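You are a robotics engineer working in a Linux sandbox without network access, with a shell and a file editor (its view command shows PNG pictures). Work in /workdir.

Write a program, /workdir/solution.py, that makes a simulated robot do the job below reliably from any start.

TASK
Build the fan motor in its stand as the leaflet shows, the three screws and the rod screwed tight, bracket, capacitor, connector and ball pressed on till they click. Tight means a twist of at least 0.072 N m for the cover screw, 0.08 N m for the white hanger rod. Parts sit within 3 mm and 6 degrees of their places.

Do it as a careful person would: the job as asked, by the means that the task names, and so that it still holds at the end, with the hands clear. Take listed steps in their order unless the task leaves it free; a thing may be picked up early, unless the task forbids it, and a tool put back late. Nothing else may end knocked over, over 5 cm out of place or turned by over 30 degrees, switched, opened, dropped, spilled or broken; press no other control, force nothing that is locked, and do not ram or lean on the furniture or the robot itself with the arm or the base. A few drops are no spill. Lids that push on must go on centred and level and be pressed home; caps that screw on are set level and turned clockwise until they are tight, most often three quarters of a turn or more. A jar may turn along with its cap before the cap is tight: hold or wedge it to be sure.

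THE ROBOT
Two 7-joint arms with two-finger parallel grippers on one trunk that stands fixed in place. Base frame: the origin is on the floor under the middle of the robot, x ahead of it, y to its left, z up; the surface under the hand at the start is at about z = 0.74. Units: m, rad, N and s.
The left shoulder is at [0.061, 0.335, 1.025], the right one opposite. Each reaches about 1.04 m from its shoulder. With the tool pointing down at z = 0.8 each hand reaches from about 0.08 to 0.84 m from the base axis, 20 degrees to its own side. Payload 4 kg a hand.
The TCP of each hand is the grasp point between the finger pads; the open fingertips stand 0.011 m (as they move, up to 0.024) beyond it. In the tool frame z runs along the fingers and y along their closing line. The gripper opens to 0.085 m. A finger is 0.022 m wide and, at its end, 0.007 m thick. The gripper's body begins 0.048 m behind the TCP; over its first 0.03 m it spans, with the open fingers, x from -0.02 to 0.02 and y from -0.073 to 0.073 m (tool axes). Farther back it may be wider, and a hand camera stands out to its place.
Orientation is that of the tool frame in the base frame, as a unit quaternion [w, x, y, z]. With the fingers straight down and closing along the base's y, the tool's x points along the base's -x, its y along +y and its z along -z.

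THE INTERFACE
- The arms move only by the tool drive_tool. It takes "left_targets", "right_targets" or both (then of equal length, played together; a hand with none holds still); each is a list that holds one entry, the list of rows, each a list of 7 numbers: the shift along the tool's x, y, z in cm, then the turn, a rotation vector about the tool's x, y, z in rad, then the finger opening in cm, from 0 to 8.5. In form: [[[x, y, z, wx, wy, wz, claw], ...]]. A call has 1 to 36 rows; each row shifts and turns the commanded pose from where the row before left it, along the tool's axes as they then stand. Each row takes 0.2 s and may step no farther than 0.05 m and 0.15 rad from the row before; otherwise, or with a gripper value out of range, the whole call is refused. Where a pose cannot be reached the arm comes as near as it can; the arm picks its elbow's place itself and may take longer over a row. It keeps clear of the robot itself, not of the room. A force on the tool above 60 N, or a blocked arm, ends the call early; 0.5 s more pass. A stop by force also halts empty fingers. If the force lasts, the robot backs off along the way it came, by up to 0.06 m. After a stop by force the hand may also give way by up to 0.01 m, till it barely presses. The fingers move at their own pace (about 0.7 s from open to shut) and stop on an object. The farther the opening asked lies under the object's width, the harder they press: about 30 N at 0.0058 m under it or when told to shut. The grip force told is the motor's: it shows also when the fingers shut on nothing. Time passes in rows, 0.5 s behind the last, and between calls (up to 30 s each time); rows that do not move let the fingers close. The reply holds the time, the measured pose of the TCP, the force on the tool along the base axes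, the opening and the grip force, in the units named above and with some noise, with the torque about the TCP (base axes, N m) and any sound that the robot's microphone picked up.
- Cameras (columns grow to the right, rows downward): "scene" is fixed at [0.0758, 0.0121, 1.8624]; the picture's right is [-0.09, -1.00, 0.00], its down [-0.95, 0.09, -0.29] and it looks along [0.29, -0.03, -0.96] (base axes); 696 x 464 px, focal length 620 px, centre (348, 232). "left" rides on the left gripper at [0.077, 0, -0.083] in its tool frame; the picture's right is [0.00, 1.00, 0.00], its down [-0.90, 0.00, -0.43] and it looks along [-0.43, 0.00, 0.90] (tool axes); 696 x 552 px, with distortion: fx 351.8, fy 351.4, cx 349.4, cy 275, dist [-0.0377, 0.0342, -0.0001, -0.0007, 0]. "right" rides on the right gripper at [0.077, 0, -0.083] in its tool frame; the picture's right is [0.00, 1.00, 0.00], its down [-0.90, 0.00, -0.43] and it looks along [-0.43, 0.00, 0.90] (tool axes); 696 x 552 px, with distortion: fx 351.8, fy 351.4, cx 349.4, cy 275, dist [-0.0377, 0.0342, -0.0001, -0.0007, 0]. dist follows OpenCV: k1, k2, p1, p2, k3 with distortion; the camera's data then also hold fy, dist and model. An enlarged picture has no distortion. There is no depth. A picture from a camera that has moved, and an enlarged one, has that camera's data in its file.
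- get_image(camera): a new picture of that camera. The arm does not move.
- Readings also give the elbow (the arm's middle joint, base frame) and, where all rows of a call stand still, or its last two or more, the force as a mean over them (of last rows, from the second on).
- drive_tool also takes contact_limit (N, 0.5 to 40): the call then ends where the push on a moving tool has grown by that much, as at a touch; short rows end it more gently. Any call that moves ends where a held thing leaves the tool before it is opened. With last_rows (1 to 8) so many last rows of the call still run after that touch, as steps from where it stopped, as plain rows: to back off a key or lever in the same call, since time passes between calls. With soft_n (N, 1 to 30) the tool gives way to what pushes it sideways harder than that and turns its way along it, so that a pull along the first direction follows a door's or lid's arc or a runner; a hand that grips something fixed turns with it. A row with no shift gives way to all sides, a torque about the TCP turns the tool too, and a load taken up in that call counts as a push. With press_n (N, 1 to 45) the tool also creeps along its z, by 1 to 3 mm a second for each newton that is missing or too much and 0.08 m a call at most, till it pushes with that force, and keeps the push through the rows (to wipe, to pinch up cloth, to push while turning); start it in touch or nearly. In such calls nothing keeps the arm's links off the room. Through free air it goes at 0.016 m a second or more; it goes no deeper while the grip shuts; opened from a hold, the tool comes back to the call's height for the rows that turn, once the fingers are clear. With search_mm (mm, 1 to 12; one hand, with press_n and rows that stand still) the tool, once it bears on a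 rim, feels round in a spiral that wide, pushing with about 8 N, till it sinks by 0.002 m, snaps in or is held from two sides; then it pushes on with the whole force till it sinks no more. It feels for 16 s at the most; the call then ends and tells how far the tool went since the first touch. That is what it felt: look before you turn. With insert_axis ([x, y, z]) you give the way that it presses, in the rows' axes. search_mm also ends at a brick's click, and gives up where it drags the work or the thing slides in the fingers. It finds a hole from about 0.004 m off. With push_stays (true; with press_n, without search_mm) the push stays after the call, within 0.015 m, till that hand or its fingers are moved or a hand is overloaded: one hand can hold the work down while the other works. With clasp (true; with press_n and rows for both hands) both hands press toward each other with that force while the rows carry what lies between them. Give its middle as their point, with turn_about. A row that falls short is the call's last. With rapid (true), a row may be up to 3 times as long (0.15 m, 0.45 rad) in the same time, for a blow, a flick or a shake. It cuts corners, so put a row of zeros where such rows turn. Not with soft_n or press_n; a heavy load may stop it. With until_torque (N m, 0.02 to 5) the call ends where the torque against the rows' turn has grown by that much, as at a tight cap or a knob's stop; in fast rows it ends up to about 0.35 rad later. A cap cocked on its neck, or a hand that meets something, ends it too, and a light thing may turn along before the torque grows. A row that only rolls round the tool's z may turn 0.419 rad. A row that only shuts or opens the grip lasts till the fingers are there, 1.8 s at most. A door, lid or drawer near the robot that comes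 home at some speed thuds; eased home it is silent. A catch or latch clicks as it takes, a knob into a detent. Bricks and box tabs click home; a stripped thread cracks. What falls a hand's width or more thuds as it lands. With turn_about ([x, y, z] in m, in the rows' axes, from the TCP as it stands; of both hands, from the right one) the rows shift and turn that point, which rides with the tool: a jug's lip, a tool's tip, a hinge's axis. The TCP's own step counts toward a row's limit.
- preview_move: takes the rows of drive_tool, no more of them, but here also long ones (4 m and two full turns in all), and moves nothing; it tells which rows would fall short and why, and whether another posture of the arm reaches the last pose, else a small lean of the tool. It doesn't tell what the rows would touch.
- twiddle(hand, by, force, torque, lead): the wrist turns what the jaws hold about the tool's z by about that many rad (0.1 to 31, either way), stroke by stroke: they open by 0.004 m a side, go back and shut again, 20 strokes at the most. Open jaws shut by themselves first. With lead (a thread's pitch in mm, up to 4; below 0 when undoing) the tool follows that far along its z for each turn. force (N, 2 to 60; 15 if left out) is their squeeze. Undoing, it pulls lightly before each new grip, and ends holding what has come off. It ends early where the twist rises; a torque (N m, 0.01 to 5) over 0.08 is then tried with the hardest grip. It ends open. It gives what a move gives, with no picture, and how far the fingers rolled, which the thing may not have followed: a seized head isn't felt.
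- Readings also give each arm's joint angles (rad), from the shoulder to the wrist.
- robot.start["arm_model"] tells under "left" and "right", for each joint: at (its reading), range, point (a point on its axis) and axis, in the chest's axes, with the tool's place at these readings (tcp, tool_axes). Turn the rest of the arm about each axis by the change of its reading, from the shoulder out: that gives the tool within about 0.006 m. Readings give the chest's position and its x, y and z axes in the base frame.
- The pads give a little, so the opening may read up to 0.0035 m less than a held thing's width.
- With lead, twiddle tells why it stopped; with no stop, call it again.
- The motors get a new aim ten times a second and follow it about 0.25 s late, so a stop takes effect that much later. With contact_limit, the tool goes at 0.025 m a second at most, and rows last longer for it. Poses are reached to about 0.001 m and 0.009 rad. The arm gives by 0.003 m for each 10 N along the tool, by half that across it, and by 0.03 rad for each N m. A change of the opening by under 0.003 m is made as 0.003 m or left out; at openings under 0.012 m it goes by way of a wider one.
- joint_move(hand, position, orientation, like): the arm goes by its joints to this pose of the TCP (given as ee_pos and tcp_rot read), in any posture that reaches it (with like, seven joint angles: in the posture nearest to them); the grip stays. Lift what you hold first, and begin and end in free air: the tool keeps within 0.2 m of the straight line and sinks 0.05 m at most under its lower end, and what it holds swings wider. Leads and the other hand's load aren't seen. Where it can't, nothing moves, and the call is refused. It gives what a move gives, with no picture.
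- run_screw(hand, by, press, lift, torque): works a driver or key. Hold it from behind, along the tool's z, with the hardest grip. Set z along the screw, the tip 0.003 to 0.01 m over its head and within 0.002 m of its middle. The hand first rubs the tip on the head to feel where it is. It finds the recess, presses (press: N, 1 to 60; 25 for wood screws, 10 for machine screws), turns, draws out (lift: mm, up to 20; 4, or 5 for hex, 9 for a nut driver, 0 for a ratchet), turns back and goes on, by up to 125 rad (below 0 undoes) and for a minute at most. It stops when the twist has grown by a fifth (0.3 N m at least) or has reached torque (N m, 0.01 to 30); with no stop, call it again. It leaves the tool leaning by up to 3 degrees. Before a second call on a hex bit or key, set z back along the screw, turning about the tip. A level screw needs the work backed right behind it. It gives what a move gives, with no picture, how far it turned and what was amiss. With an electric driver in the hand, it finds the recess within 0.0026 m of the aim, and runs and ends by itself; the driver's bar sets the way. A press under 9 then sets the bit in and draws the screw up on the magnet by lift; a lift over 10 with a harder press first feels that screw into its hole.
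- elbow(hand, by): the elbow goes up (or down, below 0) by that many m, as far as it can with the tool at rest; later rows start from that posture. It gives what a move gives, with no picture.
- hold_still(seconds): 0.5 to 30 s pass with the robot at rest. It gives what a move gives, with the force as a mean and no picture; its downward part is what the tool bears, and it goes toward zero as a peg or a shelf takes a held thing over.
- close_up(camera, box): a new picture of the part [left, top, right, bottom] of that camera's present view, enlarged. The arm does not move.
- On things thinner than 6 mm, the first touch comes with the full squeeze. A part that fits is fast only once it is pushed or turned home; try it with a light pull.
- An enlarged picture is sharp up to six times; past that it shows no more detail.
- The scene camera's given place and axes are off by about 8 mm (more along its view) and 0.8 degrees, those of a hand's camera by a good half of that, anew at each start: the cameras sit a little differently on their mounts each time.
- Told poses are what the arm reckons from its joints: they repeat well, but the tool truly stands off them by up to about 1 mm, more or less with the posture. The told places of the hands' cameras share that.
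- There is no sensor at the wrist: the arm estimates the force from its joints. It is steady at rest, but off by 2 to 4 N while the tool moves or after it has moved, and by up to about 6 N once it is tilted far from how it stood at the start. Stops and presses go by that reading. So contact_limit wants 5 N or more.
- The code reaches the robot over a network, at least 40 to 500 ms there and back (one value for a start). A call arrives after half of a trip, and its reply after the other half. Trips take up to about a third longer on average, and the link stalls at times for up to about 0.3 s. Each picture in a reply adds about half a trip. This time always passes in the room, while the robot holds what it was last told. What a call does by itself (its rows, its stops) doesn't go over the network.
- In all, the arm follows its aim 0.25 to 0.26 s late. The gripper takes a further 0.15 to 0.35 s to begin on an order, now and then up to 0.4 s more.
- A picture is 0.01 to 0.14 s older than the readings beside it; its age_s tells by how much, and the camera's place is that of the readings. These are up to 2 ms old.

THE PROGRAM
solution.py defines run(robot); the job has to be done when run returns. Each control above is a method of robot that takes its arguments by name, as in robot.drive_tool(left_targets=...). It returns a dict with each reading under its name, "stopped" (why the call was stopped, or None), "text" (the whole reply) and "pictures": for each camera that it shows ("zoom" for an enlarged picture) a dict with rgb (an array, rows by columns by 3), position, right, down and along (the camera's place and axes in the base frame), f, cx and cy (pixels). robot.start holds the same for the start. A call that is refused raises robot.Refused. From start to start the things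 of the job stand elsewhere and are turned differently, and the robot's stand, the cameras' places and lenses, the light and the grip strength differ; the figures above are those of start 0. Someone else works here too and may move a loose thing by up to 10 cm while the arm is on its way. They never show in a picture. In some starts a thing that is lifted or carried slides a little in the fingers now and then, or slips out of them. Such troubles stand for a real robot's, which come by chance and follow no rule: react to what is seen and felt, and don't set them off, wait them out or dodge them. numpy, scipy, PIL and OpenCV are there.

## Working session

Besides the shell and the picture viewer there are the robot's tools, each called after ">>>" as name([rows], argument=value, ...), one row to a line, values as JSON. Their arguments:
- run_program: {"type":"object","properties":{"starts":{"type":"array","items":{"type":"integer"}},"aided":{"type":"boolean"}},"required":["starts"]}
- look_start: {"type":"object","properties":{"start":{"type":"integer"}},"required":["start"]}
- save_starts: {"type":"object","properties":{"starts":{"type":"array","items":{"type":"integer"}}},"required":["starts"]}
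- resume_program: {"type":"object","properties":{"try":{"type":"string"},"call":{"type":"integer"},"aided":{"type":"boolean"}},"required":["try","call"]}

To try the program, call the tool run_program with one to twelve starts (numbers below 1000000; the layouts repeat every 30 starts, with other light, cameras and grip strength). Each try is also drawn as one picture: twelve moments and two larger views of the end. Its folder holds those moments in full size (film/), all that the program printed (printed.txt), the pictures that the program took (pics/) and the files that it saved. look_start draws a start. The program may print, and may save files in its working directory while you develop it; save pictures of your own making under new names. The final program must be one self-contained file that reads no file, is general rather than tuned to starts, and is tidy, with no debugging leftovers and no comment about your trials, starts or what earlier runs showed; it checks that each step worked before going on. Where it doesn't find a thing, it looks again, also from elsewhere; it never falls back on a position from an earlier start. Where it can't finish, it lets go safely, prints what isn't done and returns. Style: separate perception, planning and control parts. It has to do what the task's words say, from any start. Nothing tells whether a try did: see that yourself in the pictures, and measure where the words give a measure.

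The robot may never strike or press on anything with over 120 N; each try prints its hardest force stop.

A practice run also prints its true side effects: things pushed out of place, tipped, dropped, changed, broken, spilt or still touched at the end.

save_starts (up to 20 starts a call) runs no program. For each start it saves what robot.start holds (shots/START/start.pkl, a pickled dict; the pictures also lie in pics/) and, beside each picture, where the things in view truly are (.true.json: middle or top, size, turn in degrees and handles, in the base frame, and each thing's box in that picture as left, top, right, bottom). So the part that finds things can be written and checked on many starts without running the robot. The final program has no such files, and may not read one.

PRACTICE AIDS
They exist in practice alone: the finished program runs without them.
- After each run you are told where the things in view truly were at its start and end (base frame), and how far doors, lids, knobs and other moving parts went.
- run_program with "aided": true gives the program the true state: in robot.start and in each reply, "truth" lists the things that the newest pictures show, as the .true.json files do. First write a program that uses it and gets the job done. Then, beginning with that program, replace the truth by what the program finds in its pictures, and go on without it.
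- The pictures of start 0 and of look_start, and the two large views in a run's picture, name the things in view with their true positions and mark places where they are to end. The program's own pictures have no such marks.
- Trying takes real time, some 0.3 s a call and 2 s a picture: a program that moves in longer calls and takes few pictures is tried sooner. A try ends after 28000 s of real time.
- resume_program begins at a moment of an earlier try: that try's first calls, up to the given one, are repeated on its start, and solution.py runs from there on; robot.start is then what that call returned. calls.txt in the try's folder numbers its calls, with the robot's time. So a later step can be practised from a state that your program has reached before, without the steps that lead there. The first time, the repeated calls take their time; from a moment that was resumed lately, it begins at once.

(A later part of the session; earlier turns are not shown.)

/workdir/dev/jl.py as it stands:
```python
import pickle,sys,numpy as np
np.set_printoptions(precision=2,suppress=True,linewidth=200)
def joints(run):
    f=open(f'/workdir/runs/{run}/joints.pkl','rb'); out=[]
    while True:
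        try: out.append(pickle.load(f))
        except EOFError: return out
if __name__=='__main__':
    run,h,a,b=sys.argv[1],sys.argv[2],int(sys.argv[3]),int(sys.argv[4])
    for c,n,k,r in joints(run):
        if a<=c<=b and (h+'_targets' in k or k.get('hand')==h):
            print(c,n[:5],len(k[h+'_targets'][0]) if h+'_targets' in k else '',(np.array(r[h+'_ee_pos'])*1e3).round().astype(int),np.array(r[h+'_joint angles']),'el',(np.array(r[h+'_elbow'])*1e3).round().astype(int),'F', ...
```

View /tmp/m.png

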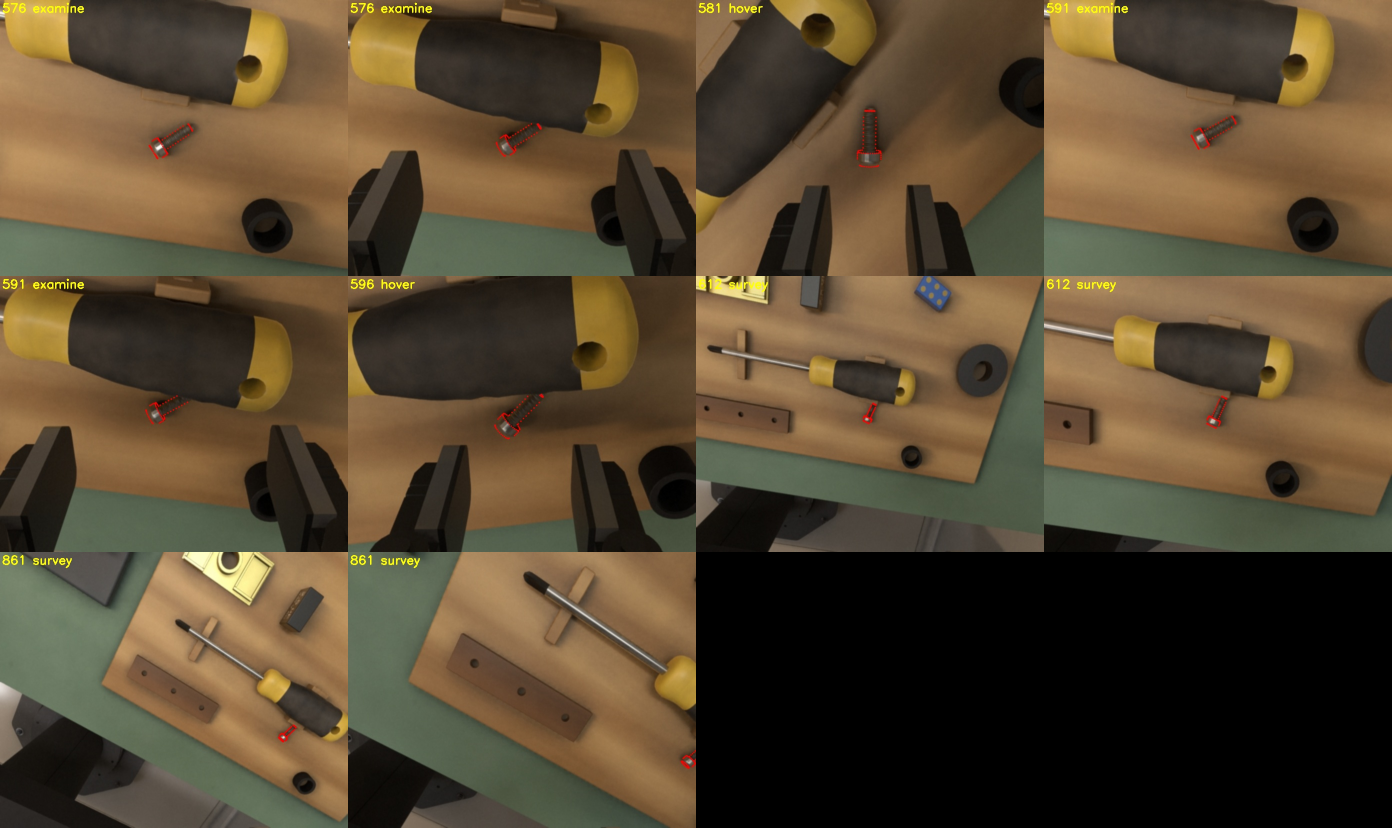

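```bash
cd /workdir; W=190 dev/lg 036_start41 700 1200 "zzzz" | sed -n '/= connector/,$p' | head -60; sed -n 345,400p src/g_job.py
```

```text
 744 1711 ===== connector cpu 106 02:12
 748 1723 !! elbow ['elbow']
 750 1728 !! elbow ['elbow']
 754 1734 !! elbow ['elbow']
 755 1734 examined right connector q 0.88 (623.3 -269.5 757.4) yaw 21.6 moved (1.1 0.2 0) truth d(0.3 -1.5 0.4) t0 y112.0
 755 1734 grasp work right in footing (0.0 5.0 32.0) lean 0 tilt 0 roll -75 open 42.00
 758 1742 !! elbow ['elbow']
 760 1746 !! elbow ['elbow']
 761 1746 hover (-0.1 0.7 0.0) edge 0.89
 762 1750 sank right left 1.30 at (622.2 -264.0 781.7)
 764 1754 picked opening 28.10 in hand (5.5 0.0 33.1) grip 37.40
 766 1758 MISSED aim right (568.1 -14.9 928.5) (12.2 -54.3 0.5) [ 3.1 -1.2 1.6 1.2 1.2 1.7 -2.6]
 767 1759 MISSED aim right (568.1 -14.9 928.5) (11.9 -53.6 1.0) [ 3.1 -1.1 1.6 1.2 1.1 1.7 -2.6]
 767 1759 PRINT connector: the right hand cannot reach [ 0.6 -0. 0.9] 
 770 1765 !! elbow ['elbow']
 772 1767 !! elbow ['elbow']
 774 1770 !! elbow ['elbow']
 776 1774 !! elbow ['elbow']
 778 1778 !! elbow ['elbow']
 781 1785 sank right left 12.10 at (574.8 -272.9 781.6)
 783 1788 laid down (578.7 -269.1 757.5) tilt 0.1 yaw 135.0
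 789 1795 examined right connector q 0.89 (578.4 -269.9 757.4) yaw 135.1 moved (-0.3 -0.8 -0.1) truth d(0.4 -0.9 0.4) t0 y-135.0
 789 1795 grasp work right in footing (0.0 0.0 32.0) lean 0 tilt 0 roll 38 open 42.00
 792 1802 !! elbow ['elbow']
 794 1803 hover (0.1 -0.1 0.0) edge 0.89
 795 1807 sank right left -0.20 at (578.8 -270.0 780.2)
 797 1810 picked opening 28.10 in hand (-0.4 0.0 32.1) grip 36.30
 799 1816 MISSED aim right (568.1 -20.9 927.5) (1.6 -42.7 -0.8) [ 3.1 -1.1 1.7 1.2 1.1 1.6 -2.3]
 800 1817 MISSED aim right (568.1 -20.9 927.5) (1.6 -41.7 -0.4) [ 3.1 -1.2 1.6 1.2 1.2 1.7 -2.4]
 800 1817 PRINT connector: the right hand cannot reach [ 0.6 -0. 0.9] 
 803 1823 !! elbow ['elbow']
 805 1825 !! elbow ['elbow']
 807 1828 !! elbow ['elbow']
 809 1833 !! elbow ['elbow']
 813 1841 sank right left 12.30 at (578.4 -268.6 780.8)
 815 1844 laid down (578.1 -269.0 757.7) tilt 0.2 yaw 134.9
 818 1850 !! elbow ['elbow']
 822 1853 examined right connector q 0.87 (578.6 -269.1 757.4) yaw 134.9 moved (0.4 -0.1 -0.3) truth d(0.6 -1.1 0.4) t0 y-135.0
 822 1853 grasp work right in footing (0.0 0.0 32.0) lean 0 tilt 0 roll 38 open 42.00
 825 1859 !! elbow ['elbow']
 827 1861 hover (-0.5 -0.1 0.0) edge 0.89
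 828 1864 sank right left 0.10 at (578.9 -268.3 780.5)
 830 1868 picked opening 28.10 in hand (-0.8 0.0 32.0) grip 36.70
 832 1874 MISSED aim right (568.1 -21.2 927.4) (2.0 -42.3 0.2) [ 3.1 -1.2 1.5 1.2 1.2 1.7 -2.4]
 833 1875 MISSED aim right (568.1 -21.2 927.4) (2.4 -41.3 0.1) [ 3.1 -1.2 1.6 1.2 1.2 1.7 -2.4]
 833 1875 PRINT connector: the right hand cannot reach [ 0.6 -0. 0.9] 
 836 1880 !! elbow ['elbow']
 838 1883 !! elbow ['elbow']
 840 1887 !! elbow ['elbow']
 842 1892 !! elbow ['elbow']
 845 1898 sank right left 12.00 at (578.2 -267.6 780.4)
 847 1901 laid down (577.6 -268.1 757.4) tilt 0.1 yaw 134.9
 853 1909 examined right connector q 0.89 (578.0 -268.0 757.4) yaw 134.9 moved (0.3 0.2 0.0) truth d(0 -1.0 0.4) t0 y-135.0
 853 1909 grasp work right in footing (0.0 0.0 32.0) lean 0 tilt 0 roll -142 open 42.00
 857 1917 hover (0.6 0.2 0.0) edge 0.88
 858 1920 sank right left -0.30 at (578.4 -268.2 780.1)
 860 1924 picked opening 28.10 in hand (0.1 0.0 31.9) grip 36.80
 862 1929 MISSED aim right (568.1 -20.3 927.3) (2.4 -44.4 0) [ 3.1 -1.1 1.6 1.2 1.1 1.6 -2.8]
 863 1930 MISSED aim right (568.1 -20.3 927.3) (2.6 -43.6 0.5) [ 3.1 -1.1 1.7 1.2 1.1 1.6 -2.8]
 863 1930 PRINT connector: the right hand cannot reach [ 0.6 -0. 0.9] 
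        views.insert(0, hand.picture(part.pose.p, radius))
        self.check_load(hand)
        hand.load = hand.load._replace(pose=hand.pose.inv() @ held_pose(hand.carried, hand.pose, views))
        return views[0]

    def pass_over(self, giver, step):
        """Hands a part that is held by its foot to the other hand, which takes it by its top."""
        taker, shape = self.other(giver), step.shape
        meeting = plan_meeting(giver, taker, self.scene,
                               lambda grip, width: self.setting(taker, step, grip.inv(), width, step.entry)[1], self.whim)
        if not meeting:
            raise Failure(f'the hands cannot meet to pass the {shape.name}')
        showing, grip, width = meeting
        self.travel(giver, showing, 2)
        taker.spread()
        views = []
        for pose in backed_off(giver.carried.pose @ grip):
            (taker.move if views else functools.partial(self.travel, taker))(pose, rest=2)
            views.append(taker.picture(giver.carried.middle, 0.055, [giver.body]))
        seen = spot(shape, giver.carried.pose, views, 4.5 * MM, swings(giver.pose.R[:, 1]))
        self.check_load(giver)
        if seen.quality < LEAST_QUALITY:
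            raise Failure(f'the {taker.name} camera does not make out the {shape.name}')
        taking = seen.pose @ grip
        taker.set_claw(width + 9 * MM)
        taker.move(taking @ Pose(-Z * 0.015))
        taker.feel(taking)
        slip = (taker.pose.inv() @ taking.p) * [1, 0, 1]
        taker.set_claw(0)
        if not taker.holds(width) or slip[2] > 2.5 * MM:
            taker.set_claw(width + 9 * MM)
            taker.back_off(0.05)
            raise Failure(f'the {taker.name} hand missed the {shape.name}')
        giver.set_claw(giver.load.width + 8 * MM)
        giver.load, taker.load = None, Load(shape, grip.inv().shifted(slip), width, Pose())
        giver.back_off(0.05)
        self.park(giver)
        return taker

    def lay_down(self, hand, step, righted=False):
        """Puts the held part down, upright or as it lay, where it can be taken up again in a better way."""
        self.park(self.other(hand))
        resting = Pose() if righted else hand.load.resting
        boards = Level(self.scene.bench + BOARD_HEIGHT)
        tool = plan_laying(hand, resting, self.scene, lambda thing: self.useful_grasp(self.hands, thing, boards, step))
        self.travel(hand, tool.shifted(Z * 0.03))
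        self.sink(hand, tool.shifted(-Z * 12 * MM))
        self.scene.loose.append(hand.carried)
        self.let_go(hand)

    def let_go(self, hand):
        thing, width = hand.carried, hand.load.width
        hand.load = None
        hand.set_claw(width + 8 * MM)
        hand.move(above(hand.aim, thing), 15 * MM)
```

```bash
cd /workdir; sed -n 396,617p src/e_planning.py
```

```text
    """The best tool pose for putting a part on its seat, given its pose in the tool. The part comes down from
    that rise, and the fingers may be stopped as far above as the slack. The hand's camera is best on the side
    away from the other hand."""
    def judge(tool):
        if not arm.spans(tool):
            return None
        outline = gripper(tool, opening).skin
        gap = room(np.vstack([outline + Z * lift for lift in np.linspace(slack, rise, 4)]), things, 3 * MM)
        highest = tool.shifted(Z * max(rise, 0.045))
        if gap < -0.3 * MM or not arm.reaches(tool, highest):
            return None
        return crowding(gap + MM, 4 * MM) + 0.5 * crowding(ARM_REACH - length(arm.wrist(highest)), 0.03), tool

    yaws = np.arange(turns or 18) * 2 * np.pi / (turns or 18)
    tools = [seat @ upright((0, 0, 0), yaw) @ carried.inv() for yaw in yaws]
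    if now:
        tools = sorted(tools, key=lambda tool: -np.trace(tool.R.T @ now.R))[:1]
    return cheapest([(0.25 * abs(arm.roll(tool)) + 0.4 * (1 - arm.side * tool.R[1, 0]), tool) for tool in tools], judge)


def plan_laying(hand, resting, scene, useful):
    """The tool pose for laying a held part down so that it rests in that way; if it can be, where the part
    will be of use as it then lies."""
    shape, carried, width, _ = hand.load
    options = []
    places = [place for place in scene.free_spots(shape, hand.pose.p)
              if hand.oversees(place) and hand.arm.spans(pointing_down(place + Z * 0.08, 0))]
    for rank, place in enumerate(places[:120:6]):
        for yaw in np.arange(8) * np.pi / 4:
            tool = upright(place, yaw) @ resting @ carried.inv()
            wrist_out = max(-tool.axis @ heading(hand.arm.azimuth(place)), 0)
            options.append((0.2 * rank + 0.25 * abs(hand.arm.roll(tool)) + wrist_out, tool))

    def judge(tool):
        outline = np.vstack([gripper(tool, width + 8 * MM).skin, tool @ carried @ shape.skin])
        gap = room(np.vstack([outline, outline + Z * 0.03]), scene.things, 0.015)
        if gap < 4 * MM or not hand.arm.reaches(tool, tool.shifted(Z * 0.05)):
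            return None
        return crowding(gap, 0.015) + 3 * (not useful(Thing(shape, tool @ carried))), tool

    tool = cheapest(options, judge)[1]
    if tool is None:
        raise Failure(f'there is no room to lay down the {shape.name}')
    return tool


def taking_grips(shape, giving, width):
    """The best grips with which a second hand can take a part from a hand that has that pose in the part's frame:
    cost, tool pose in that frame, and width. It had best close across the fingers of the first, and not face it."""
    fingers, footing = gripper(giving, width + 8 * MM), upright((0, 0, 0), 0 if shape.turns else bearing_of(giving.R[:, 1]))
    grips = [(cost + 3 * abs(grip.R[:, 1] @ giving.R[:, 1]) + 3 * max(-grip.axis @ giving.axis, 0), grip, width)
             for cost, grip, width in tool_poses(WORKING_HOLDS[shape], footing)
             if angle_between(grip.axis, giving.axis) < 152 * DEG]
    return (grip for grip in sorted(grips, key=lambda grip: grip[0])
            if room(gripper(grip[1], grip[2] + 10 * MM).skin, [fingers], MM) >= 0)


def plan_meeting(giver, taker, scene, fits, whim):
    """The pose in which one hand shows the top of a part to the other, each leaning to its own side; the
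    taker's pose in the part's frame, and the width that it takes."""
    shape, giving, things = giver.load.shape, giver.load.pose.inv(), scene.things
    grips = itertools.islice((grip for grip in taking_grips(shape, giving, giver.load.width) if fits(*grip[1:])), 4)

    def judge(option):
        spot, towards, tilt, grip, width = option
        across, down = unit(giving.axis - grip.axis), unit(giving.axis + grip.axis)
        R = turn(heading(towards + np.pi / 2) * tilt) @ pointing_down(spot, towards).R @ [across, np.cross(down, across), down]
        part = Pose(spot - R @ shape.middle, R)
        showing, taking = part @ giving, part @ grip
        giver_way, taker_way = (showing, showing @ Pose(-Z * 0.05)), (taking, *backed_off(taking))
        giver_way, taker_way = ([*way, way[-1].shifted(Z * 0.04)] for way in (giver_way, taker_way))
        if not (all(map(giver.arm.spans, giver_way)) and all(map(taker.arm.spans, taker_way))):
            return None
        outline = np.vstack([gripper(showing, giver.load.width + 8 * MM).skin, gripper(taking, width + 10 * MM).skin])
        gap = room(outline, things, 0.04)
        if gap < 0.02 or outline[:, 2].min() < scene.bench + 0.04:
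            return None
        if not (giver.arm.reaches(*giver_way) and taker.arm.reaches(*taker_way)):
            return None
        rolls = abs(giver.arm.roll(showing)) + abs(taker.arm.roll(taking))
        return crowding(gap, 0.04) + 0.25 * rolls + whim(giver, showing), (showing, grip, width)

    spots_ = [scene.motor.p + [x, y, z] for x in (-0.1, -0.03, 0.04) for y in (-0.3, -0.2, -0.13, 0.13, 0.2)
              for z in (0.04, 0.08, 0.13, 0.18)]
    options = [(cost + 12 * (spot[2] - scene.bench) + 3 * abs(spot[1]) + abs(swerve) + 2 * abs(tilt)
                + 2 * (abs(spot[1] - scene.motor.p[1]) < 0.15),
                (spot, taker.side * np.pi / 2 + swerve, tilt, grip, width))
               for cost, grip, width in grips for spot in spots_ for swerve in (0, -0.4, 0.4) for tilt in (0, -0.17, 0.17)]
    return cheapest(options, judge)[1]


def backed_off(taking):
    """Two poses from which the taker looks at a part that is shown to it; it goes in from the second."""
    return taking @ Pose([-0.05, 0, -0.06]), taking @ Pose([0, 0, -0.035])


# How fingertips push on a part in the motor: their opening and the height of the part's top, in mm.
PUSHES = {BEARING: (18, 11), STATOR: (0, 104), SPACER: (17.5, 10), UPPER_COVER: (26, 36.6), SCREW: (0, 20),
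          COLLAR: (17.5, 18), BRACKET: (25, 3), CAPACITOR: (0, 26), CONNECTOR: (0, 18), ROD: (0, 118), BALL: (20, 22)}


def stirring(radius, centre=0 * Z):
    """Offsets for going once round a small circle."""
    return [centre, *(centre + radius * heading(k * np.pi / 4) for k in range(10)), centre]


def plan_push(hands, step, scene):
    """The hand that sets its fingertips on a seated part, its pose there, its opening and the rise it starts from."""
    opening, top = np.array(PUSHES[step.shape]) * MM
    carried = pointing_down(Z * (top + finger_length(opening)), np.pi / 2).inv()
    rise = depth_of(step) + 6 * MM
    for hand in hands:
        tool = plan_setting(hand.arm, carried, opening, scene.built[step.name].pose, scene.things, rise, MM, 0)[1]
        if tool:
            return hand, tool, opening, rise
    raise Failure(f'the {step.name} is out of reach')


def plan_squaring(hands, cover):
    """The hand that pinches an ear of the lower cover, and its pose there: with the fingertips just under the joint."""
    places = [(cover @ (heading(angle) * 80.5 * MM + Z * (finger_length(EAR_WIDTH) - 3.5 * MM)), cover.yaw + angle)
              for angle in EAR_ANGLES]
    options = [(2 * rank + 0.25 * abs(hand.arm.roll(tool)) + length(hand.arm.wrist(tool)), (hand, tool))
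               for rank, hand in enumerate(hands) for tool in itertools.starmap(pointing_down, places)]
    plan = cheapest(options, lambda plan: (0, plan) if plan[0].arm.reaches(plan[1], plan[1].shifted(Z * 0.035)) else None)[1]
    if not plan:
        raise Failure('the ears of the cover are out of reach')
    return plan


SCREW_PITCH, ROD_PITCH = 0.8 * MM, 1.5 * MM
WRIST_ROLL = 2.8


def plan_screw_strokes(hands, screw, motor):
    """The hand that turns a screw, how far beside its TCP it holds the head, and the bearings between which
    it turns. In long strokes the head is held near the pads' edge, so that they stay clear of the cover's dome."""
    def judge(option):
        hand, offset, middle = option
        roll = hand.arm.roll(screw_tool(screw, offset, middle, 0))
        first, last = middle + min(np.pi / 2, WRIST_ROLL - roll), middle - min(np.pi / 2, WRIST_ROLL + roll)
        if not hand.arm.reaches(*(screw_tool(screw, offset, b, 0.025) for b in (first, middle, last))):
            return None
        return last - first + np.pi, (hand, offset, first, middle, last)

    outward = bearing_of(screw.p - motor.p)
    plan = cheapest([(0.5 * rank + length(screw.p - hand.arm.shoulder), (hand, offset, middle))
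                     for rank, hand in enumerate(hands)
                     for offset, middle in ((-6.5 * MM, outward), (6.5 * MM, outward + np.pi))], judge)[1]
    if not plan:
        raise Failure('the screw is out of reach')
    return plan


def screw_tool(screw, offset, bearing, lift):
    """The tool pose with its fingertips that far above the underside of a seated screw's head."""
    return pointing_down(screw.p - heading(bearing) * offset + Z * (15 * MM + finger_length(9 * MM) + lift), bearing)


def plan_rod_turning(hands, rod, bracket, things):
    """The hand that turns the rod with its pose, and the hand that holds the bracket's end with its pose."""
    def judge(option):
        turner, holder, tilt, flip = option
        turning = pointing_down(rod.p + Z * 0.108, turner.arm.azimuth(rod.p))
        contact, towards = np.array([0, holder.side * 28, 6]) * MM, holder.side * np.pi / 2
        holding = bracket @ leaning(pointing_down(contact + Z * 16 * MM, towards + flip), towards, tilt, contact)
        waiting = holding @ Pose(-Z * 0.05)
        gap = room(np.vstack([gripper(pose, 56 * MM).skin for pose in (holding, waiting)]), things, 5 * MM)
        if gap < 2 * MM or not turner.arm.reaches(turning.shifted(Z * 0.04)) or not holder.arm.reaches(holding, waiting):
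            return None
        return crowding(gap, 5 * MM), (turner, turning, holder, holding)

    plan = cheapest([(4 * length(rod.p - turner.arm.shoulder) + flip / 2 + abs(tilt - 60) * DEG,
                      (turner, holder, tilt * DEG, flip))
                     for turner, holder in (hands, hands[::-1]) for tilt in (60, 50, 70) for flip in (0, np.pi)], judge)[1]
    if not plan:
        raise Failure('the rod is out of reach')
    return plan


# A step of the leaflet. The part is set on its mate, at that offset (mm), and enters at the height of the mouth.
# It counts as in when it stops within the entry above its seat; from within the drop it slides in by itself.
Step = namedtuple('Step', 'name shape mate offset mouth entry drop finish')


def leaflet_steps():
    screws = [Step(f'screw {k + 1}', SCREW, 'upper cover', (*(EAR_RADIUS / MM * heading(angle))[:2], -4.7), 10.3, 7.5, 7.5,
                   'tighten screw') for k, angle in enumerate(EAR_ANGLES)]
    return [
        Step('lower bearing', BEARING, 'lower cover', (0, 0, -23.5), -16, 6, 6, None),
        Step('rotor ring', RING, 'lower cover', (0, 0, -7), 0, 8, 8, None),
        Step('stator', STATOR, 'lower bearing', (0, 0, 2.5), 23, 2.5, 2.5, None),
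        Step('spacer', SPACER, 'stator', (0, 0, 33), 104, 2.5, 50, None),
        Step('upper bearing', BEARING, 'stator', (0, 0, 43), 104, 2.5, 40, None),
        Step('upper cover', UPPER_COVER, 'lower cover', (0, 0, 0), 72, 2.5, 5, 'square'),
        *screws,
        Step('collar', COLLAR, 'stator', (0, 0, 54), 104, 2, 30, None),
        Step('bracket', BRACKET, 'stator', (0, 0, 72), 104, 4, 12, 'snap'),
        Step('capacitor', CAPACITOR, 'bracket', (0, 26, 3), 9, 4, 4, 'snap'),
        Step('connector', CONNECTOR, 'bracket', (0, -26, 3), 9, 4, 4, 'snap'),
        Step('rod', ROD, 'stator', (0, 0, 87), 104, 12, 12, 'tighten rod'),
        Step('bell', BELL, 'rod', (0, 0, -23), 118, 18, 50, None),
        Step('ball', BALL, 'rod', (0, 0, 100), 118, 6, 6, 'snap'),
    ]


def seat_of(step, scene):
    """Where a part is to end: under the place where it enters its mate, and square with the motor."""
    mate = scene.built[step.mate]
    x, y, z = np.array(step.offset) * MM
    mouth = mate.pose @ np.array([x, y, step.mouth * MM])
    return upright([*mouth[:2], mate.pose.p[2] + z], mate.pose.yaw if mate.shape.turns else scene.motor.yaw)


def depth_of(step):
    """How far a part goes in."""
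    return (step.mouth - step.offset[2]) * MM


def rise_of(step):
    """How far above its seat a part waits, and is looked at, before it goes in."""
    return depth_of(step) + 14 * MM
```

```bash
cd /workdir; python3 dev/jl.py 036_start41 right 690 766 | cut -c1-130; W=170 dev/lg 036_start41 690 745 zzz
```

```text
690 drive 2 [456 -93 842] [ 0.61  0.6   0.11  1.75 -0.08  0.8   0.07] el [ 258 -198 1372] F [2 0 1] o48.4
691 drive 19 [ 429 -109  842] [ 0.79  0.52  0.5   2.03 -0.71  0.64 -1.3 ] el [ 212 -184 1389] F [ 1  0 -1] o48.4
692 drive 3 [ 430 -108  808] [ 0.73  0.59  0.43  2.05 -0.81  0.56 -1.21] el [ 238 -177 1374] F [ 0 -1  1] o48.4
694 drive 10 [ 430 -109  778] [ 0.68  0.65  0.36  2.06 -0.89  0.49 -1.12] el [ 264 -174 1358] F [ 1 -1  0] o48.4
695 drive 2 [ 430 -109  779] [ 0.68  0.65  0.36  2.06 -0.89  0.49 -1.13] el [ 264 -174 1358] F [ 1 -2  0] o34.3
696 drive 5 [ 430 -109  809] [ 0.73  0.59  0.43  2.05 -0.8   0.57 -1.22] el [ 239 -177 1374] F [ 0 -2 -1] o34.3
697 drive 1 [ 430 -108  829] [ 0.77  0.55  0.47  2.03 -0.74  0.62 -1.27] el [ 224 -181 1382] F [ 1 -1 -1] o34.3
698 drive 24 [444 158 830] [ 0.8   0.83 -0.25  2.1  -0.37 -0.78  0.27] el [ 279 -113 1311] F [ 1 -1 -2] o34.3
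699 drive 1 [444 164 830] [ 0.82  0.84 -0.24  2.1  -0.36 -0.79  0.3 ] el [ 277 -107 1308] F [ 0  1 -1] o34.3
700 drive 1 [445 163 809] [ 0.81  0.89 -0.24  2.09 -0.34 -0.84  0.28] el [ 288  -96 1290] F [-1 -1  0] o34.3
701 drive 13 [445 163 780] [ 0.82  0.97 -0.23  2.08 -0.31 -0.9   0.26] el [ 301  -81 1264] F [-1 -1  2] o34.3
702 drive 6 [444 163 780] [ 0.82  0.98 -0.23  2.09 -0.3  -0.93  0.25] el [ 302  -79 1261] F [0 0 1] o34.3
703 drive 2 [443 162 779] [ 0.82  0.97 -0.23  2.08 -0.31 -0.91  0.26] el [ 301  -80 1263] F [-1 -1 -1] o42.0
704 drive 5 [444 163 811] [ 0.82  0.89 -0.23  2.1  -0.34 -0.84  0.27] el [ 286  -96 1292] F [ 0  0 -2] o42.0
705 drive 9 [ 444  163 1061] [ 1.32  0.31  0.43  1.93 -0.93 -0.03  0.75] el [  98 -206 1425] F [ 0  0 -1] o42.0
706 drive 19 [ 329 -504 1060] [ 1.27 -0.47  1.36  1.81  0.46  1.45 -0.57] el [  15 -509 1403] F [ 0 -1 -1] o42.0
707 elbow  [ 329 -503 1060] [ 1.12 -0.17  1.55  1.81  0.18  1.33 -0.19] el [  42 -394 1440] F [0 1 0] o42.0
724 drive 15 [ 578  -74 1059] [ 2.9  -0.71  2.23  1.13  0.13  1.34 -1.98] el [ 327 -379 1346] F [ 0 -2  0] o60.0
725 elbow  [ 578  -75 1059] [ 3.   -0.64  2.5   1.13 -0.07  1.34 -1.84] el [ 309 -347 1364] F [ 1 -2 -1] o60.0
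726 drive 7 [579 -76 961] [ 2.92 -0.75  2.38  1.34  0.07  1.08 -1.86] el [ 342 -376 1334] F [ 1 -1 -1] o60.0
728 drive 5 [ 578  -76 1060] [ 2.94 -0.67  2.36  1.13  0.04  1.34 -1.91] el [ 317 -365 1356] F [ 0 -1  0] o60.0
729 drive 15 [ 330 -503 1059] [ 1.63 -0.03  2.24  1.8   0.02  1.32  0.04] el [  76 -335 1446] F [1 0 0] o60.0
747 drive 11 [ 586 -274 1061] [ 2.74 -0.68  2.13  1.11  0.56  1.61 -0.36] el [ 306 -419 1355] F [1 0 0] o60.0
748 elbow  [ 586 -274 1061] [ 2.92 -0.57  2.6   1.11  0.28  1.53 -0.15] el [ 283 -362 1380] F [1 0 0] o60.0
749 drive 9 [ 586 -273  865] [ 2.8  -0.8   2.42  1.5   0.57  1.07 -0.4 ] el [ 346 -414 1322] F [ 0 -1  0] o60.0
750 elbow  [ 586 -273  865] [ 3.04 -0.7   2.87  1.48  0.21  0.98 -0.12] el [ 331 -339 1347] F [0 0 0] o60.0
752 drive 2 [ 586 -272  940] [ 2.89 -0.65  2.59  1.38  0.35  1.2  -0.23] el [ 310 -376 1361] F [1 0 0] o60.0
753 drive 8 [ 711 -259  940] [ 3.   -1.01  2.41  0.71  0.6   1.55 -0.21] el [ 414 -363 1251] F [-1 -1 -1] o60.0
754 elbow  [ 711 -259  940] [ 3.04 -0.99  2.55  0.71  0.48  1.53 -0.16] el [ 410 -349 1259] F [0 0 1] o60.0
756 drive 2 [ 711 -259  940] [ 3.04 -0.99  2.55  0.71  0.48  1.53 -0.16] el [ 410 -349 1259] F [0 0 1] o42.0
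757 drive 12 [ 622 -264  940] [ 2.87 -0.78  2.43  1.22  0.49  1.31 -1.61] el [ 346 -392 1328] F [1 0 0] o42.0
758 elbow  [ 622 -264  940] [ 3.   -0.72  2.73  1.22  0.28  1.26 -1.46] el [ 335 -350 1343] F [ 0 -1 -1] o42.0
759 drive 8 [ 621 -263  811] [ 2.87 -0.94  2.46  1.39  0.63  1.04 -1.72] el [ 389 -406 1276] F [0 0 2] o42.0
760 elbow  [ 622 -263  811] [ 3.05 -0.86  2.83  1.38  0.29  0.95 -1.48] el [ 377 -342 1302] F [0 0 0] o42.0
762 drive 10 [ 622 -263  782] [ 2.91 -0.96  2.56  1.4   0.58  0.96 -1.69] el [ 397 -392 1269] F [-1 -2  0] o42.0
763 drive 2 [ 622 -263  782] [ 2.91 -0.96  2.56  1.4   0.58  0.96 -1.69] el [ 398 -392 1269] F [-1 -2  1] o28.1
764 drive 5 [ 622 -264  812] [ 2.87 -0.93  2.47  1.38  0.62  1.04 -1.71] el [ 388 -403 1278] F [ 0  0 -1] o28.1
765 drive 5 [ 621 -264  930] [ 2.85 -0.8   2.4   1.24  0.53  1.3  -1.64] el [ 351 -399 1322] F [ 0  0 -1] o28.1
766 drive 9 [580 -68 929] [ 3.06 -1.16  1.63  1.18  1.17  1.68 -2.6 ] el [ 443 -349 1199] F [ 2 -2  0] o28.1
 693 1609 hover (0.5 -1.1 0) edge 0.69
 694 1613 sank right left -0.10 at (430.0 -109.4 778.4)
 696 1616 picked opening 34.30 in hand (-13.5 0 33.7) grip 36.60
 702 1630 sank right left 13.00 at (443.9 162.5 779.8)
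 704 1633 laid down (458.0 176.7 762.6) tilt 0.6 yaw 135.2
 707 1644 !! elbow ['elbow']
 713 1654 examined left capacitor q 0.79 (460.1 176.9 761.4) yaw 132.3 moved (2.1 0.2 -1.2) truth d(0.1 -1.1 0.4) t0 y-138.0
 713 1654 grasp work left in footing (0.0 0.0 33.0) lean 0 tilt 0 roll 63 open 48.00
 717 1660 hover (0.1 0.0 0) edge 0.94
 718 1664 sank left left 00 at (460.8 176.6 781.4)
 720 1667 picked opening 34.00 in hand (-0.3 0.0 33.3) grip 36.30
 725 1679 !! elbow ['elbow']
 730 1687 regard capacitor shift (-0.5 0.2 0.0) turn 0 edges [0.8, 0.68] spot (-0.6 0.1 -0.4) (0.2 -0.9 -0.2) q 0.72 eye -174 truth d(-0.7 -0.5 0.2) t0 y-90.0
 730 1687 remeasured bracket (0.1 -0.2 0.0) yaw 0 edges [0.81]
 733 1693 sank left left 9.60 at (568.4 32.7 870.3)
 733 1693 over seat 1.60
 734 1695 !! drive_tool ['heard: snap']
 735 1696 pushed 20 0 (568.2 32.7 869.0)
 737 1700 MISSED aim left (568.2 32.7 899.0) (-0.3 -0.4 -3.1) [ 0.8 0.8 0.6 1.2 -0.4 1.2 -1.8]
 744 1711 inspect capacitor miss (0 -0.1 0.0) [0.95, 0.66] free (0.6 -0.2 0.5) tilt 1.4 [0.91, 0.67] yaw -0.4 truth d(0.1 -0.5 0.4) t0 y-90.0
 744 1711 ===== connector cpu 106 02:12
```

```bash
cd /workdir; W=190 dev/lg 036_start53 500 900 "zzzz" | sed -n '/= screw 3/,/= collar/p' | head -50; cat /tmp/odd.py
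```

```text
import sys,glob,numpy as np
sys.path.insert(0,'/workdir/dev'); from jl import joints
np.set_printoptions(precision=2,suppress=True,linewidth=200)
for run in sorted(glob.glob('/workdir/runs/%s_*'%sys.argv[1])):
    run=run.split('/')[-1]; J=[(c,r) for c,n,k,r in joints(run) if 'left_joint angles' in r and c>3]
    for h in('left','right'):
        Q=np.array([r[h+'_joint angles'] for c,r in J]); C=np.array([c for c,r in J])
        neg=C[Q[:,5]<0]; 
        print(run[4:],h[0],'q3 %.1f q5 %.1f q6 %.2f q7 %.2f'%(np.abs(Q[:,2]).max(),np.abs(Q[:,4]).max(),Q[:,5].min(),np.abs(Q[:,6]).max()),'neg',len(neg),neg[:1],'n(q3>1)',(np.abs(Q[:,2])>1).sum(),'n(q5>1.6)',(np.abs(Q[:,4])>1.6).sum())
```

```bash
cd /workdir; python3 /tmp/odd.py 036; grep -n "=====" runs/036_start53/log.txt | cut -c1-50; W=190 dev/lg 036_start53 480 640 "zzzz" | head -60
```

```text
start35 l q3 0.9 q5 0.8 q6 0.34 q7 2.42 neg 0 [] n(q3>1) 0 n(q5>1.6) 0
start35 r q3 1.2 q5 1.0 q6 0.25 q7 2.65 neg 0 [] n(q3>1) 5 n(q5>1.6) 0
start41 l q3 1.2 q5 1.1 q6 0.02 q7 2.76 neg 0 [] n(q3>1) 9 n(q5>1.6) 0
start41 r q3 2.9 q5 1.2 q6 -0.93 q7 2.86 neg 8 [698] n(q3>1) 392 n(q5>1.6) 0
start42 l q3 1.3 q5 1.1 q6 0.34 q7 2.83 neg 0 [] n(q3>1) 16 n(q5>1.6) 0
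start42 r q3 1.1 q5 1.5 q6 -0.52 q7 3.04 neg 8 [670] n(q3>1) 7 n(q5>1.6) 0
start43 l q3 1.3 q5 1.1 q6 0.25 q7 2.75 neg 0 [] n(q3>1) 84 n(q5>1.6) 0
start43 r q3 0.8 q5 1.5 q6 0.34 q7 2.50 neg 0 [] n(q3>1) 0 n(q5>1.6) 0
start45 l q3 1.4 q5 1.1 q6 0.46 q7 2.57 neg 0 [] n(q3>1) 20 n(q5>1.6) 0
start45 r q3 0.9 q5 1.5 q6 0.47 q7 2.58 neg 0 [] n(q3>1) 0 n(q5>1.6) 0
start46 l q3 1.6 q5 2.4 q6 -1.04 q7 2.75 neg 25 [393] n(q3>1) 16 n(q5>1.6) 2
start46 r q3 1.2 q5 1.6 q6 -0.64 q7 2.45 neg 6 [706] n(q3>1) 7 n(q5>1.6) 19
start48 l q3 1.6 q5 1.2 q6 -0.06 q7 2.75 neg 4 [156] n(q3>1) 14 n(q5>1.6) 0
start48 r q3 0.6 q5 1.6 q6 0.35 q7 2.60 neg 0 [] n(q3>1) 0 n(q5>1.6) 19
start50 l q3 1.3 q5 1.2 q6 0.34 q7 2.67 neg 0 [] n(q3>1) 48 n(q5>1.6) 0
start50 r q3 2.1 q5 3.0 q6 -1.77 q7 2.96 neg 18 [729] n(q3>1) 23 n(q5>1.6) 31
start51 l q3 1.2 q5 1.1 q6 0.45 q7 2.75 neg 0 [] n(q3>1) 12 n(q5>1.6) 0
start51 r q3 0.9 q5 1.2 q6 0.28 q7 2.42 neg 0 [] n(q3>1) 0 n(q5>1.6) 0
start53 l q3 2.6 q5 1.6 q6 0.30 q7 2.57 neg 0 [] n(q3>1) 472 n(q5>1.6) 0
start53 r q3 1.5 q5 1.6 q6 -0.03 q7 2.57 neg 10 [532] n(q3>1) 25 n(q5>1.6) 9
start54 l q3 1.4 q5 1.2 q6 0.46 q7 2.57 neg 0 [] n(q3>1) 22 n(q5>1.6) 0
start54 r q3 0.8 q5 1.5 q6 0.33 q7 2.51 neg 0 [] n(q3>1) 0 n(q5>1.6) 0
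start55 l q3 1.6 q5 1.4 q6 0.22 q7 2.71 neg 0 [] n(q3>1) 237 n(q5>1.6) 0
start55 r q3 1.0 q5 1.7 q6 0.27 q7 2.53 neg 0 [] n(q3>1) 1 n(q5>1.6) 19
9:  65   148 ===== lower bearing cpu 57 01:47
20:  98   238 ===== rotor ring cpu 61 01:48
31: 131   298 ===== stator cpu 64 01:48
42: 164   363 ===== spacer cpu 69 01:49
59: 214   466 ===== upper bearing cpu 76 01:50
70: 247   525 ===== upper cover cpu 78 01:51
81: 280   584 ===== screw 1 cpu 85 01:52
113: 370   836 ===== screw 2 cpu 90 01:58
149: 472  1106 ===== screw 3 cpu 94 02:03
290: 810  1773 ===== collar cpu 112 02:12
302: 844  1833 ===== bracket cpu 113 02:12
316: 882  1902 ===== capacitor cpu 117 02:13
329: 918  1968 ===== connector cpu 118 02:14
341: 952  2028 ===== rod cpu 119 02:15
429:1167  2504 ===== bell cpu 132 02:26
440:1203  2574 ===== ball cpu 133 02:27
 480 1122 examined right screw q 0.63 (355.3 -168.2 751.8) tilt 81.0 yaw -65.1 moved (-0.8 -0.5 0) truth d(0.3 -0.2 0.8) t78 y169.0
 480 1122 grasp shift right in footing (-13.0 0.0 24.6) lean 0 tilt 0 roll 84 open 19.00
 484 1130 hover (0.2 -0.5 0.0) edge 0.37
 485 1133 sank right left 1.80 at (350.0 -155.8 771.9)
 487 1136 !! drive_tool ['stopped in row 4 (right hand): the held thing left the tool; the commanded pose is now the measured one']
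 487 1136 PRINT screw 3: the right hand was stopped: stopped in row 4 (right hand): the held thing left the tool; the commanded pose is now the measured one 
 495 1149 recognised 1 of 1 screw 0.72 355,-169;
 501 1156 examined right screw q 0.69 (356.3 -168.5 751.8) tilt 81.0 yaw -67.8 moved (1.3 0.9 8.0) truth d(1.3 -0.5 0.8) t78 y165.0
 501 1156 grasp shift right in footing (-13.0 0 24.6) lean 0 tilt 0 roll 81 open 19.00
 505 1165 hover (0.1 -0.7 0.0) edge 0.36
 506 1168 sank right left 1.80 at (351.9 -156.6 771.9)
 508 1172 picked opening 3.50 in hand (-3.1 0.0 22.9) grip 33.10
 513 1184 sank right left 12.70 at (487.8 -372.4 773.8)
 515 1188 laid down (478.6 -363.1 752.5) tilt 80.9 yaw 135.0
 521 1195 examined right screw q 0.65 (479.6 -362.3 751.8) tilt 81.0 yaw 132.3 moved (1.0 0.9 -0.7) truth d(-0.4 0.7 0.8) t81 y12.0
 521 1195 grasp pass right in footing (-13.0 0.0 24.6) lean 0 tilt 0 roll -42 open 19.00
 526 1203 hover (-0.6 0.4 0.0) edge 0.47
 527 1206 sank right left 2.00 at (489.0 -372.2 772.1)
 529 1210 picked opening 3.90 in hand (-4.2 0.0 22.9) grip 32.30
 535 1226 !! elbow ['elbow']
 538 1228 spotted (0.1 -0.1 0.7) [ 0.3 0.9 -0.8] [0.85, 0.7] truth d(0.8 0.9 0.9) t40 y-87.0
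 546 1245 passed; in hand (-0.5 0.0 36.4) opening 9.00
 548 1250 MISSED aim left (432.6 -110.5 882.2) (-17.0 84.3 0.2) [ 3.1 -1.1 1.7 1.7 1.1 1.2 -2.2]
 549 1251 MISSED aim left (432.6 -110.5 882.2) (-17.0 83.3 -0.3) [ 3.1 -1.1 1.6 1.7 1.1 1.2 -2.2]
 549 1251 PRINT screw 3: the left hand cannot reach [ 0.4 -0.1 0.9] 
 552 1257 !! elbow ['elbow']
 554 1259 !! elbow ['elbow']
 556 1262 !! elbow ['elbow']
 558 1266 !! elbow ['elbow']
 560 1268 !! elbow ['elbow']
 563 1273 sank left left 12.40 at (418.8 126.9 785.3)
 565 1277 laid down (418.5 127.3 758.9) tilt 0.1 yaw 44.9
 571 1283 examined left screw q 0.65 (418.3 127.2 758.5) yaw 44.9 moved (-0.2 -0.1 -0.4) truth d(0.3 -0.8 0.5) t0 y-133.0
 571 1283 grasp work left in footing (0.0 0.0 36.5) lean 0 tilt 0 roll 89 open 22.80
 574 1291 !! elbow ['elbow']
 576 1293 hover (0.0 -0.3 0.0) edge 0.66
 577 1296 sank left left -0.30 at (418.0 127.2 784.7)
 579 1299 picked opening 9.00 in hand (0.1 0 36.4) grip 36.80
 581 1303 MISSED aim left (432.2 -111.0 912.2) (-7.0 143.7 -0.2) [ 3.1 -1. 1.7 1.7 1. 1.4 -2.5]
 582 1304 MISSED aim left (432.2 -111.0 912.2) (-7.0 141.9 0.6) [ 3.1 -1. 1.6 1.7 1. 1.5 -2.6]
 582 1304 PRINT screw 3: the left hand cannot reach [ 0.4 -0.1 0.9] 
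 585 1310 !! elbow ['elbow']
 587 1312 !! elbow ['elbow']
 589 1315 !! elbow ['elbow']
 591 1319 !! elbow ['elbow']
 594 1326 sank left left 12.10 at (418.4 127.1 785.0)
 596 1329 laid down (418.6 127.1 758.6) tilt 0.2 yaw -45.0
 602 1335 examined left screw q 0.66 (418.9 127.4 758.5) yaw 0 moved (0.3 0.3 -0.1) truth d(-0.1 -0.6 0.5) t0 y137.0
 602 1335 grasp work left in footing (0.0 0 36.5) lean 0 tilt 0 roll 29 open 22.80
 605 1341 !! elbow ['elbow']
 607 1343 hover (0.3 -0.1 0.0) edge 0.67
 608 1346 sank left left -0.40 at (418.7 127.7 784.6)
 610 1349 picked opening 9.00 in hand (0.2 0 36.2) grip 36.70
 612 1353 MISSED aim left (432.2 -111.1 912.0) (-7.1 144.2 0.1) [ 3.1 -1.1 1.6 1.7 1.1 1.5 -2. ]
 613 1354 MISSED aim left (432.2 -111.1 912.0) (-6.9 143.3 0.5) [ 3.1 -1.1 1.6 1.7 1.1 1.5 -2. ]
 613 1354 PRINT screw 3: the left hand cannot reach [ 0.4 -0.1 0.9] 
 616 1360 !! elbow ['elbow']
 618 1362 !! elbow ['elbow']
 620 1366 !! elbow ['elbow']
 622 1368 !! elbow ['elbow']
```

```bash
cd /workdir; W=170 dev/lg 036_start54 800 1250 "spotted" | sed -n '/= ball/,$p' | head -40; ls runs/036_start54/ov | awk -F_ '$1>850' | head -60 | tr '\n' ' '
```

```text
 883 2029 ===== ball cpu 124 02:17
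 889 2037 examined right ball q 0.78 (657.0 -185.5 759.5) yaw 0 moved (0.4 -0.2 0) truth d(0 0.5 0.5) t0 y89.0
 889 2037 grasp work right in footing (-5.7 -1.5 28.2) lean 20 tilt 20 roll 2 open 60.80
 893 2045 hover (-0.2 -0.2 0.0) edge 0.80
 894 2048 sank right left -0.30 at (650.9 -187.3 776.4)
 896 2052 picked opening 45.10 in hand (-3.9 0.0 28.7) grip 33.00
 898 2057 !! drive_tool ['heard: thud', 'stopped in row 8 (right hand): the held thing left the tool; the commanded pose is now the measured one']
 898 2057 PRINT ball: the right hand was stopped: stopped in row 8 (right hand): the held thing left the tool; the commanded pose is now the measured one 
 907 2068 recognised 1 of 1 ball 0.43 553,53;
 920 2086 recognised 1 of 1 ball 0.49 553,53;
 920 2086 PRINT ball: the ball was not where it had been seen 
 933 2104 recognised 0 of 1 
 955 2136 recognised 0 of 1 
1008 2227 recognised 0 of 1 
1008 2227 PRINT ball: the ball was not where it had been seen 
1056 2302 recognised 0 of 1 
1086 2359 recognised 0 of 1 
1086 2359 PRINT ball: no ball is to be found 
1090 2369 !! elbow ['elbow']
1135 2435 recognised 1 of 1 ball 0.39 553,52;
1150 2463 recognised 1 of 1 ball 0.49 553,53;
1150 2463 PRINT ball: the ball was not where it had been seen 
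1163 2480 recognised 0 of 1 
1185 2514 recognised 0 of 1 
1188 2523 !! elbow ['elbow']
1213 2568 !! elbow ['elbow']
1241 2607 recognised 0 of 1 
1241 2607 PRINT ball: the ball was not where it had been seen 
0854_127_examine.jpg 0854_128_examine.jpg 0859_129_hover.jpg 0871_130_regard.jpg 0871_131_regard.jpg 0871_132_mate_rod.jpg 0883_133_mate_bell.jpg 0883_134_mate_bell.jpg 0889_135_examine.jpg 0889_136_examine.jpg 0893_137_hover.jpg 0907_138_survey.jpg 0907_139_survey.jpg 0920_140_survey.jpg 0920_141_survey.jpg 0933_142_survey.jpg 0933_143_survey.jpg 0955_144_survey.jpg 0955_145_survey.jpg 0955_146_survey.jpg 0955_147_survey.jpg 0955_148_survey.jpg 0955_149_survey.jpg 0955_150_survey.jpg 0955_151_survey.jpg 0960_152_spot.jpg 0960_153_spot.jpg 0960_154_spot.jpg 0960_155_spot.jpg 0960_156_spot.jpg 0960_157_spot.jpg 0960_158_spot.jpg 0960_159_spot.jpg 0960_160_spot.jpg 0960_161_spot.jpg 0960_162_spot.jpg 0960_163_spot.jpg 0960_164_spot.jpg 0960_165_spot.jpg 0960_166_spot.jpg 0960_167_spot.jpg 1008_168_survey.jpg 1008_169_survey.jpg 1008_170_survey.jpg 1008_171_survey.jpg 1008_172_survey.jpg 1008_173_survey.jpg 1008_174_survey.jpg 1008_175_survey.jpg 1056_176_survey.jpg 1056_177_survey.jpg 1056_178_survey.jpg 1056_179_survey.jpg 1056_180_survey.jpg 1056_181_survey.jpg 1056_182_survey.jpg 1056_183_survey.jpg 1062_184_spot.jpg 1062_185_spot.jpg 1062_186_spot.jpg 
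```

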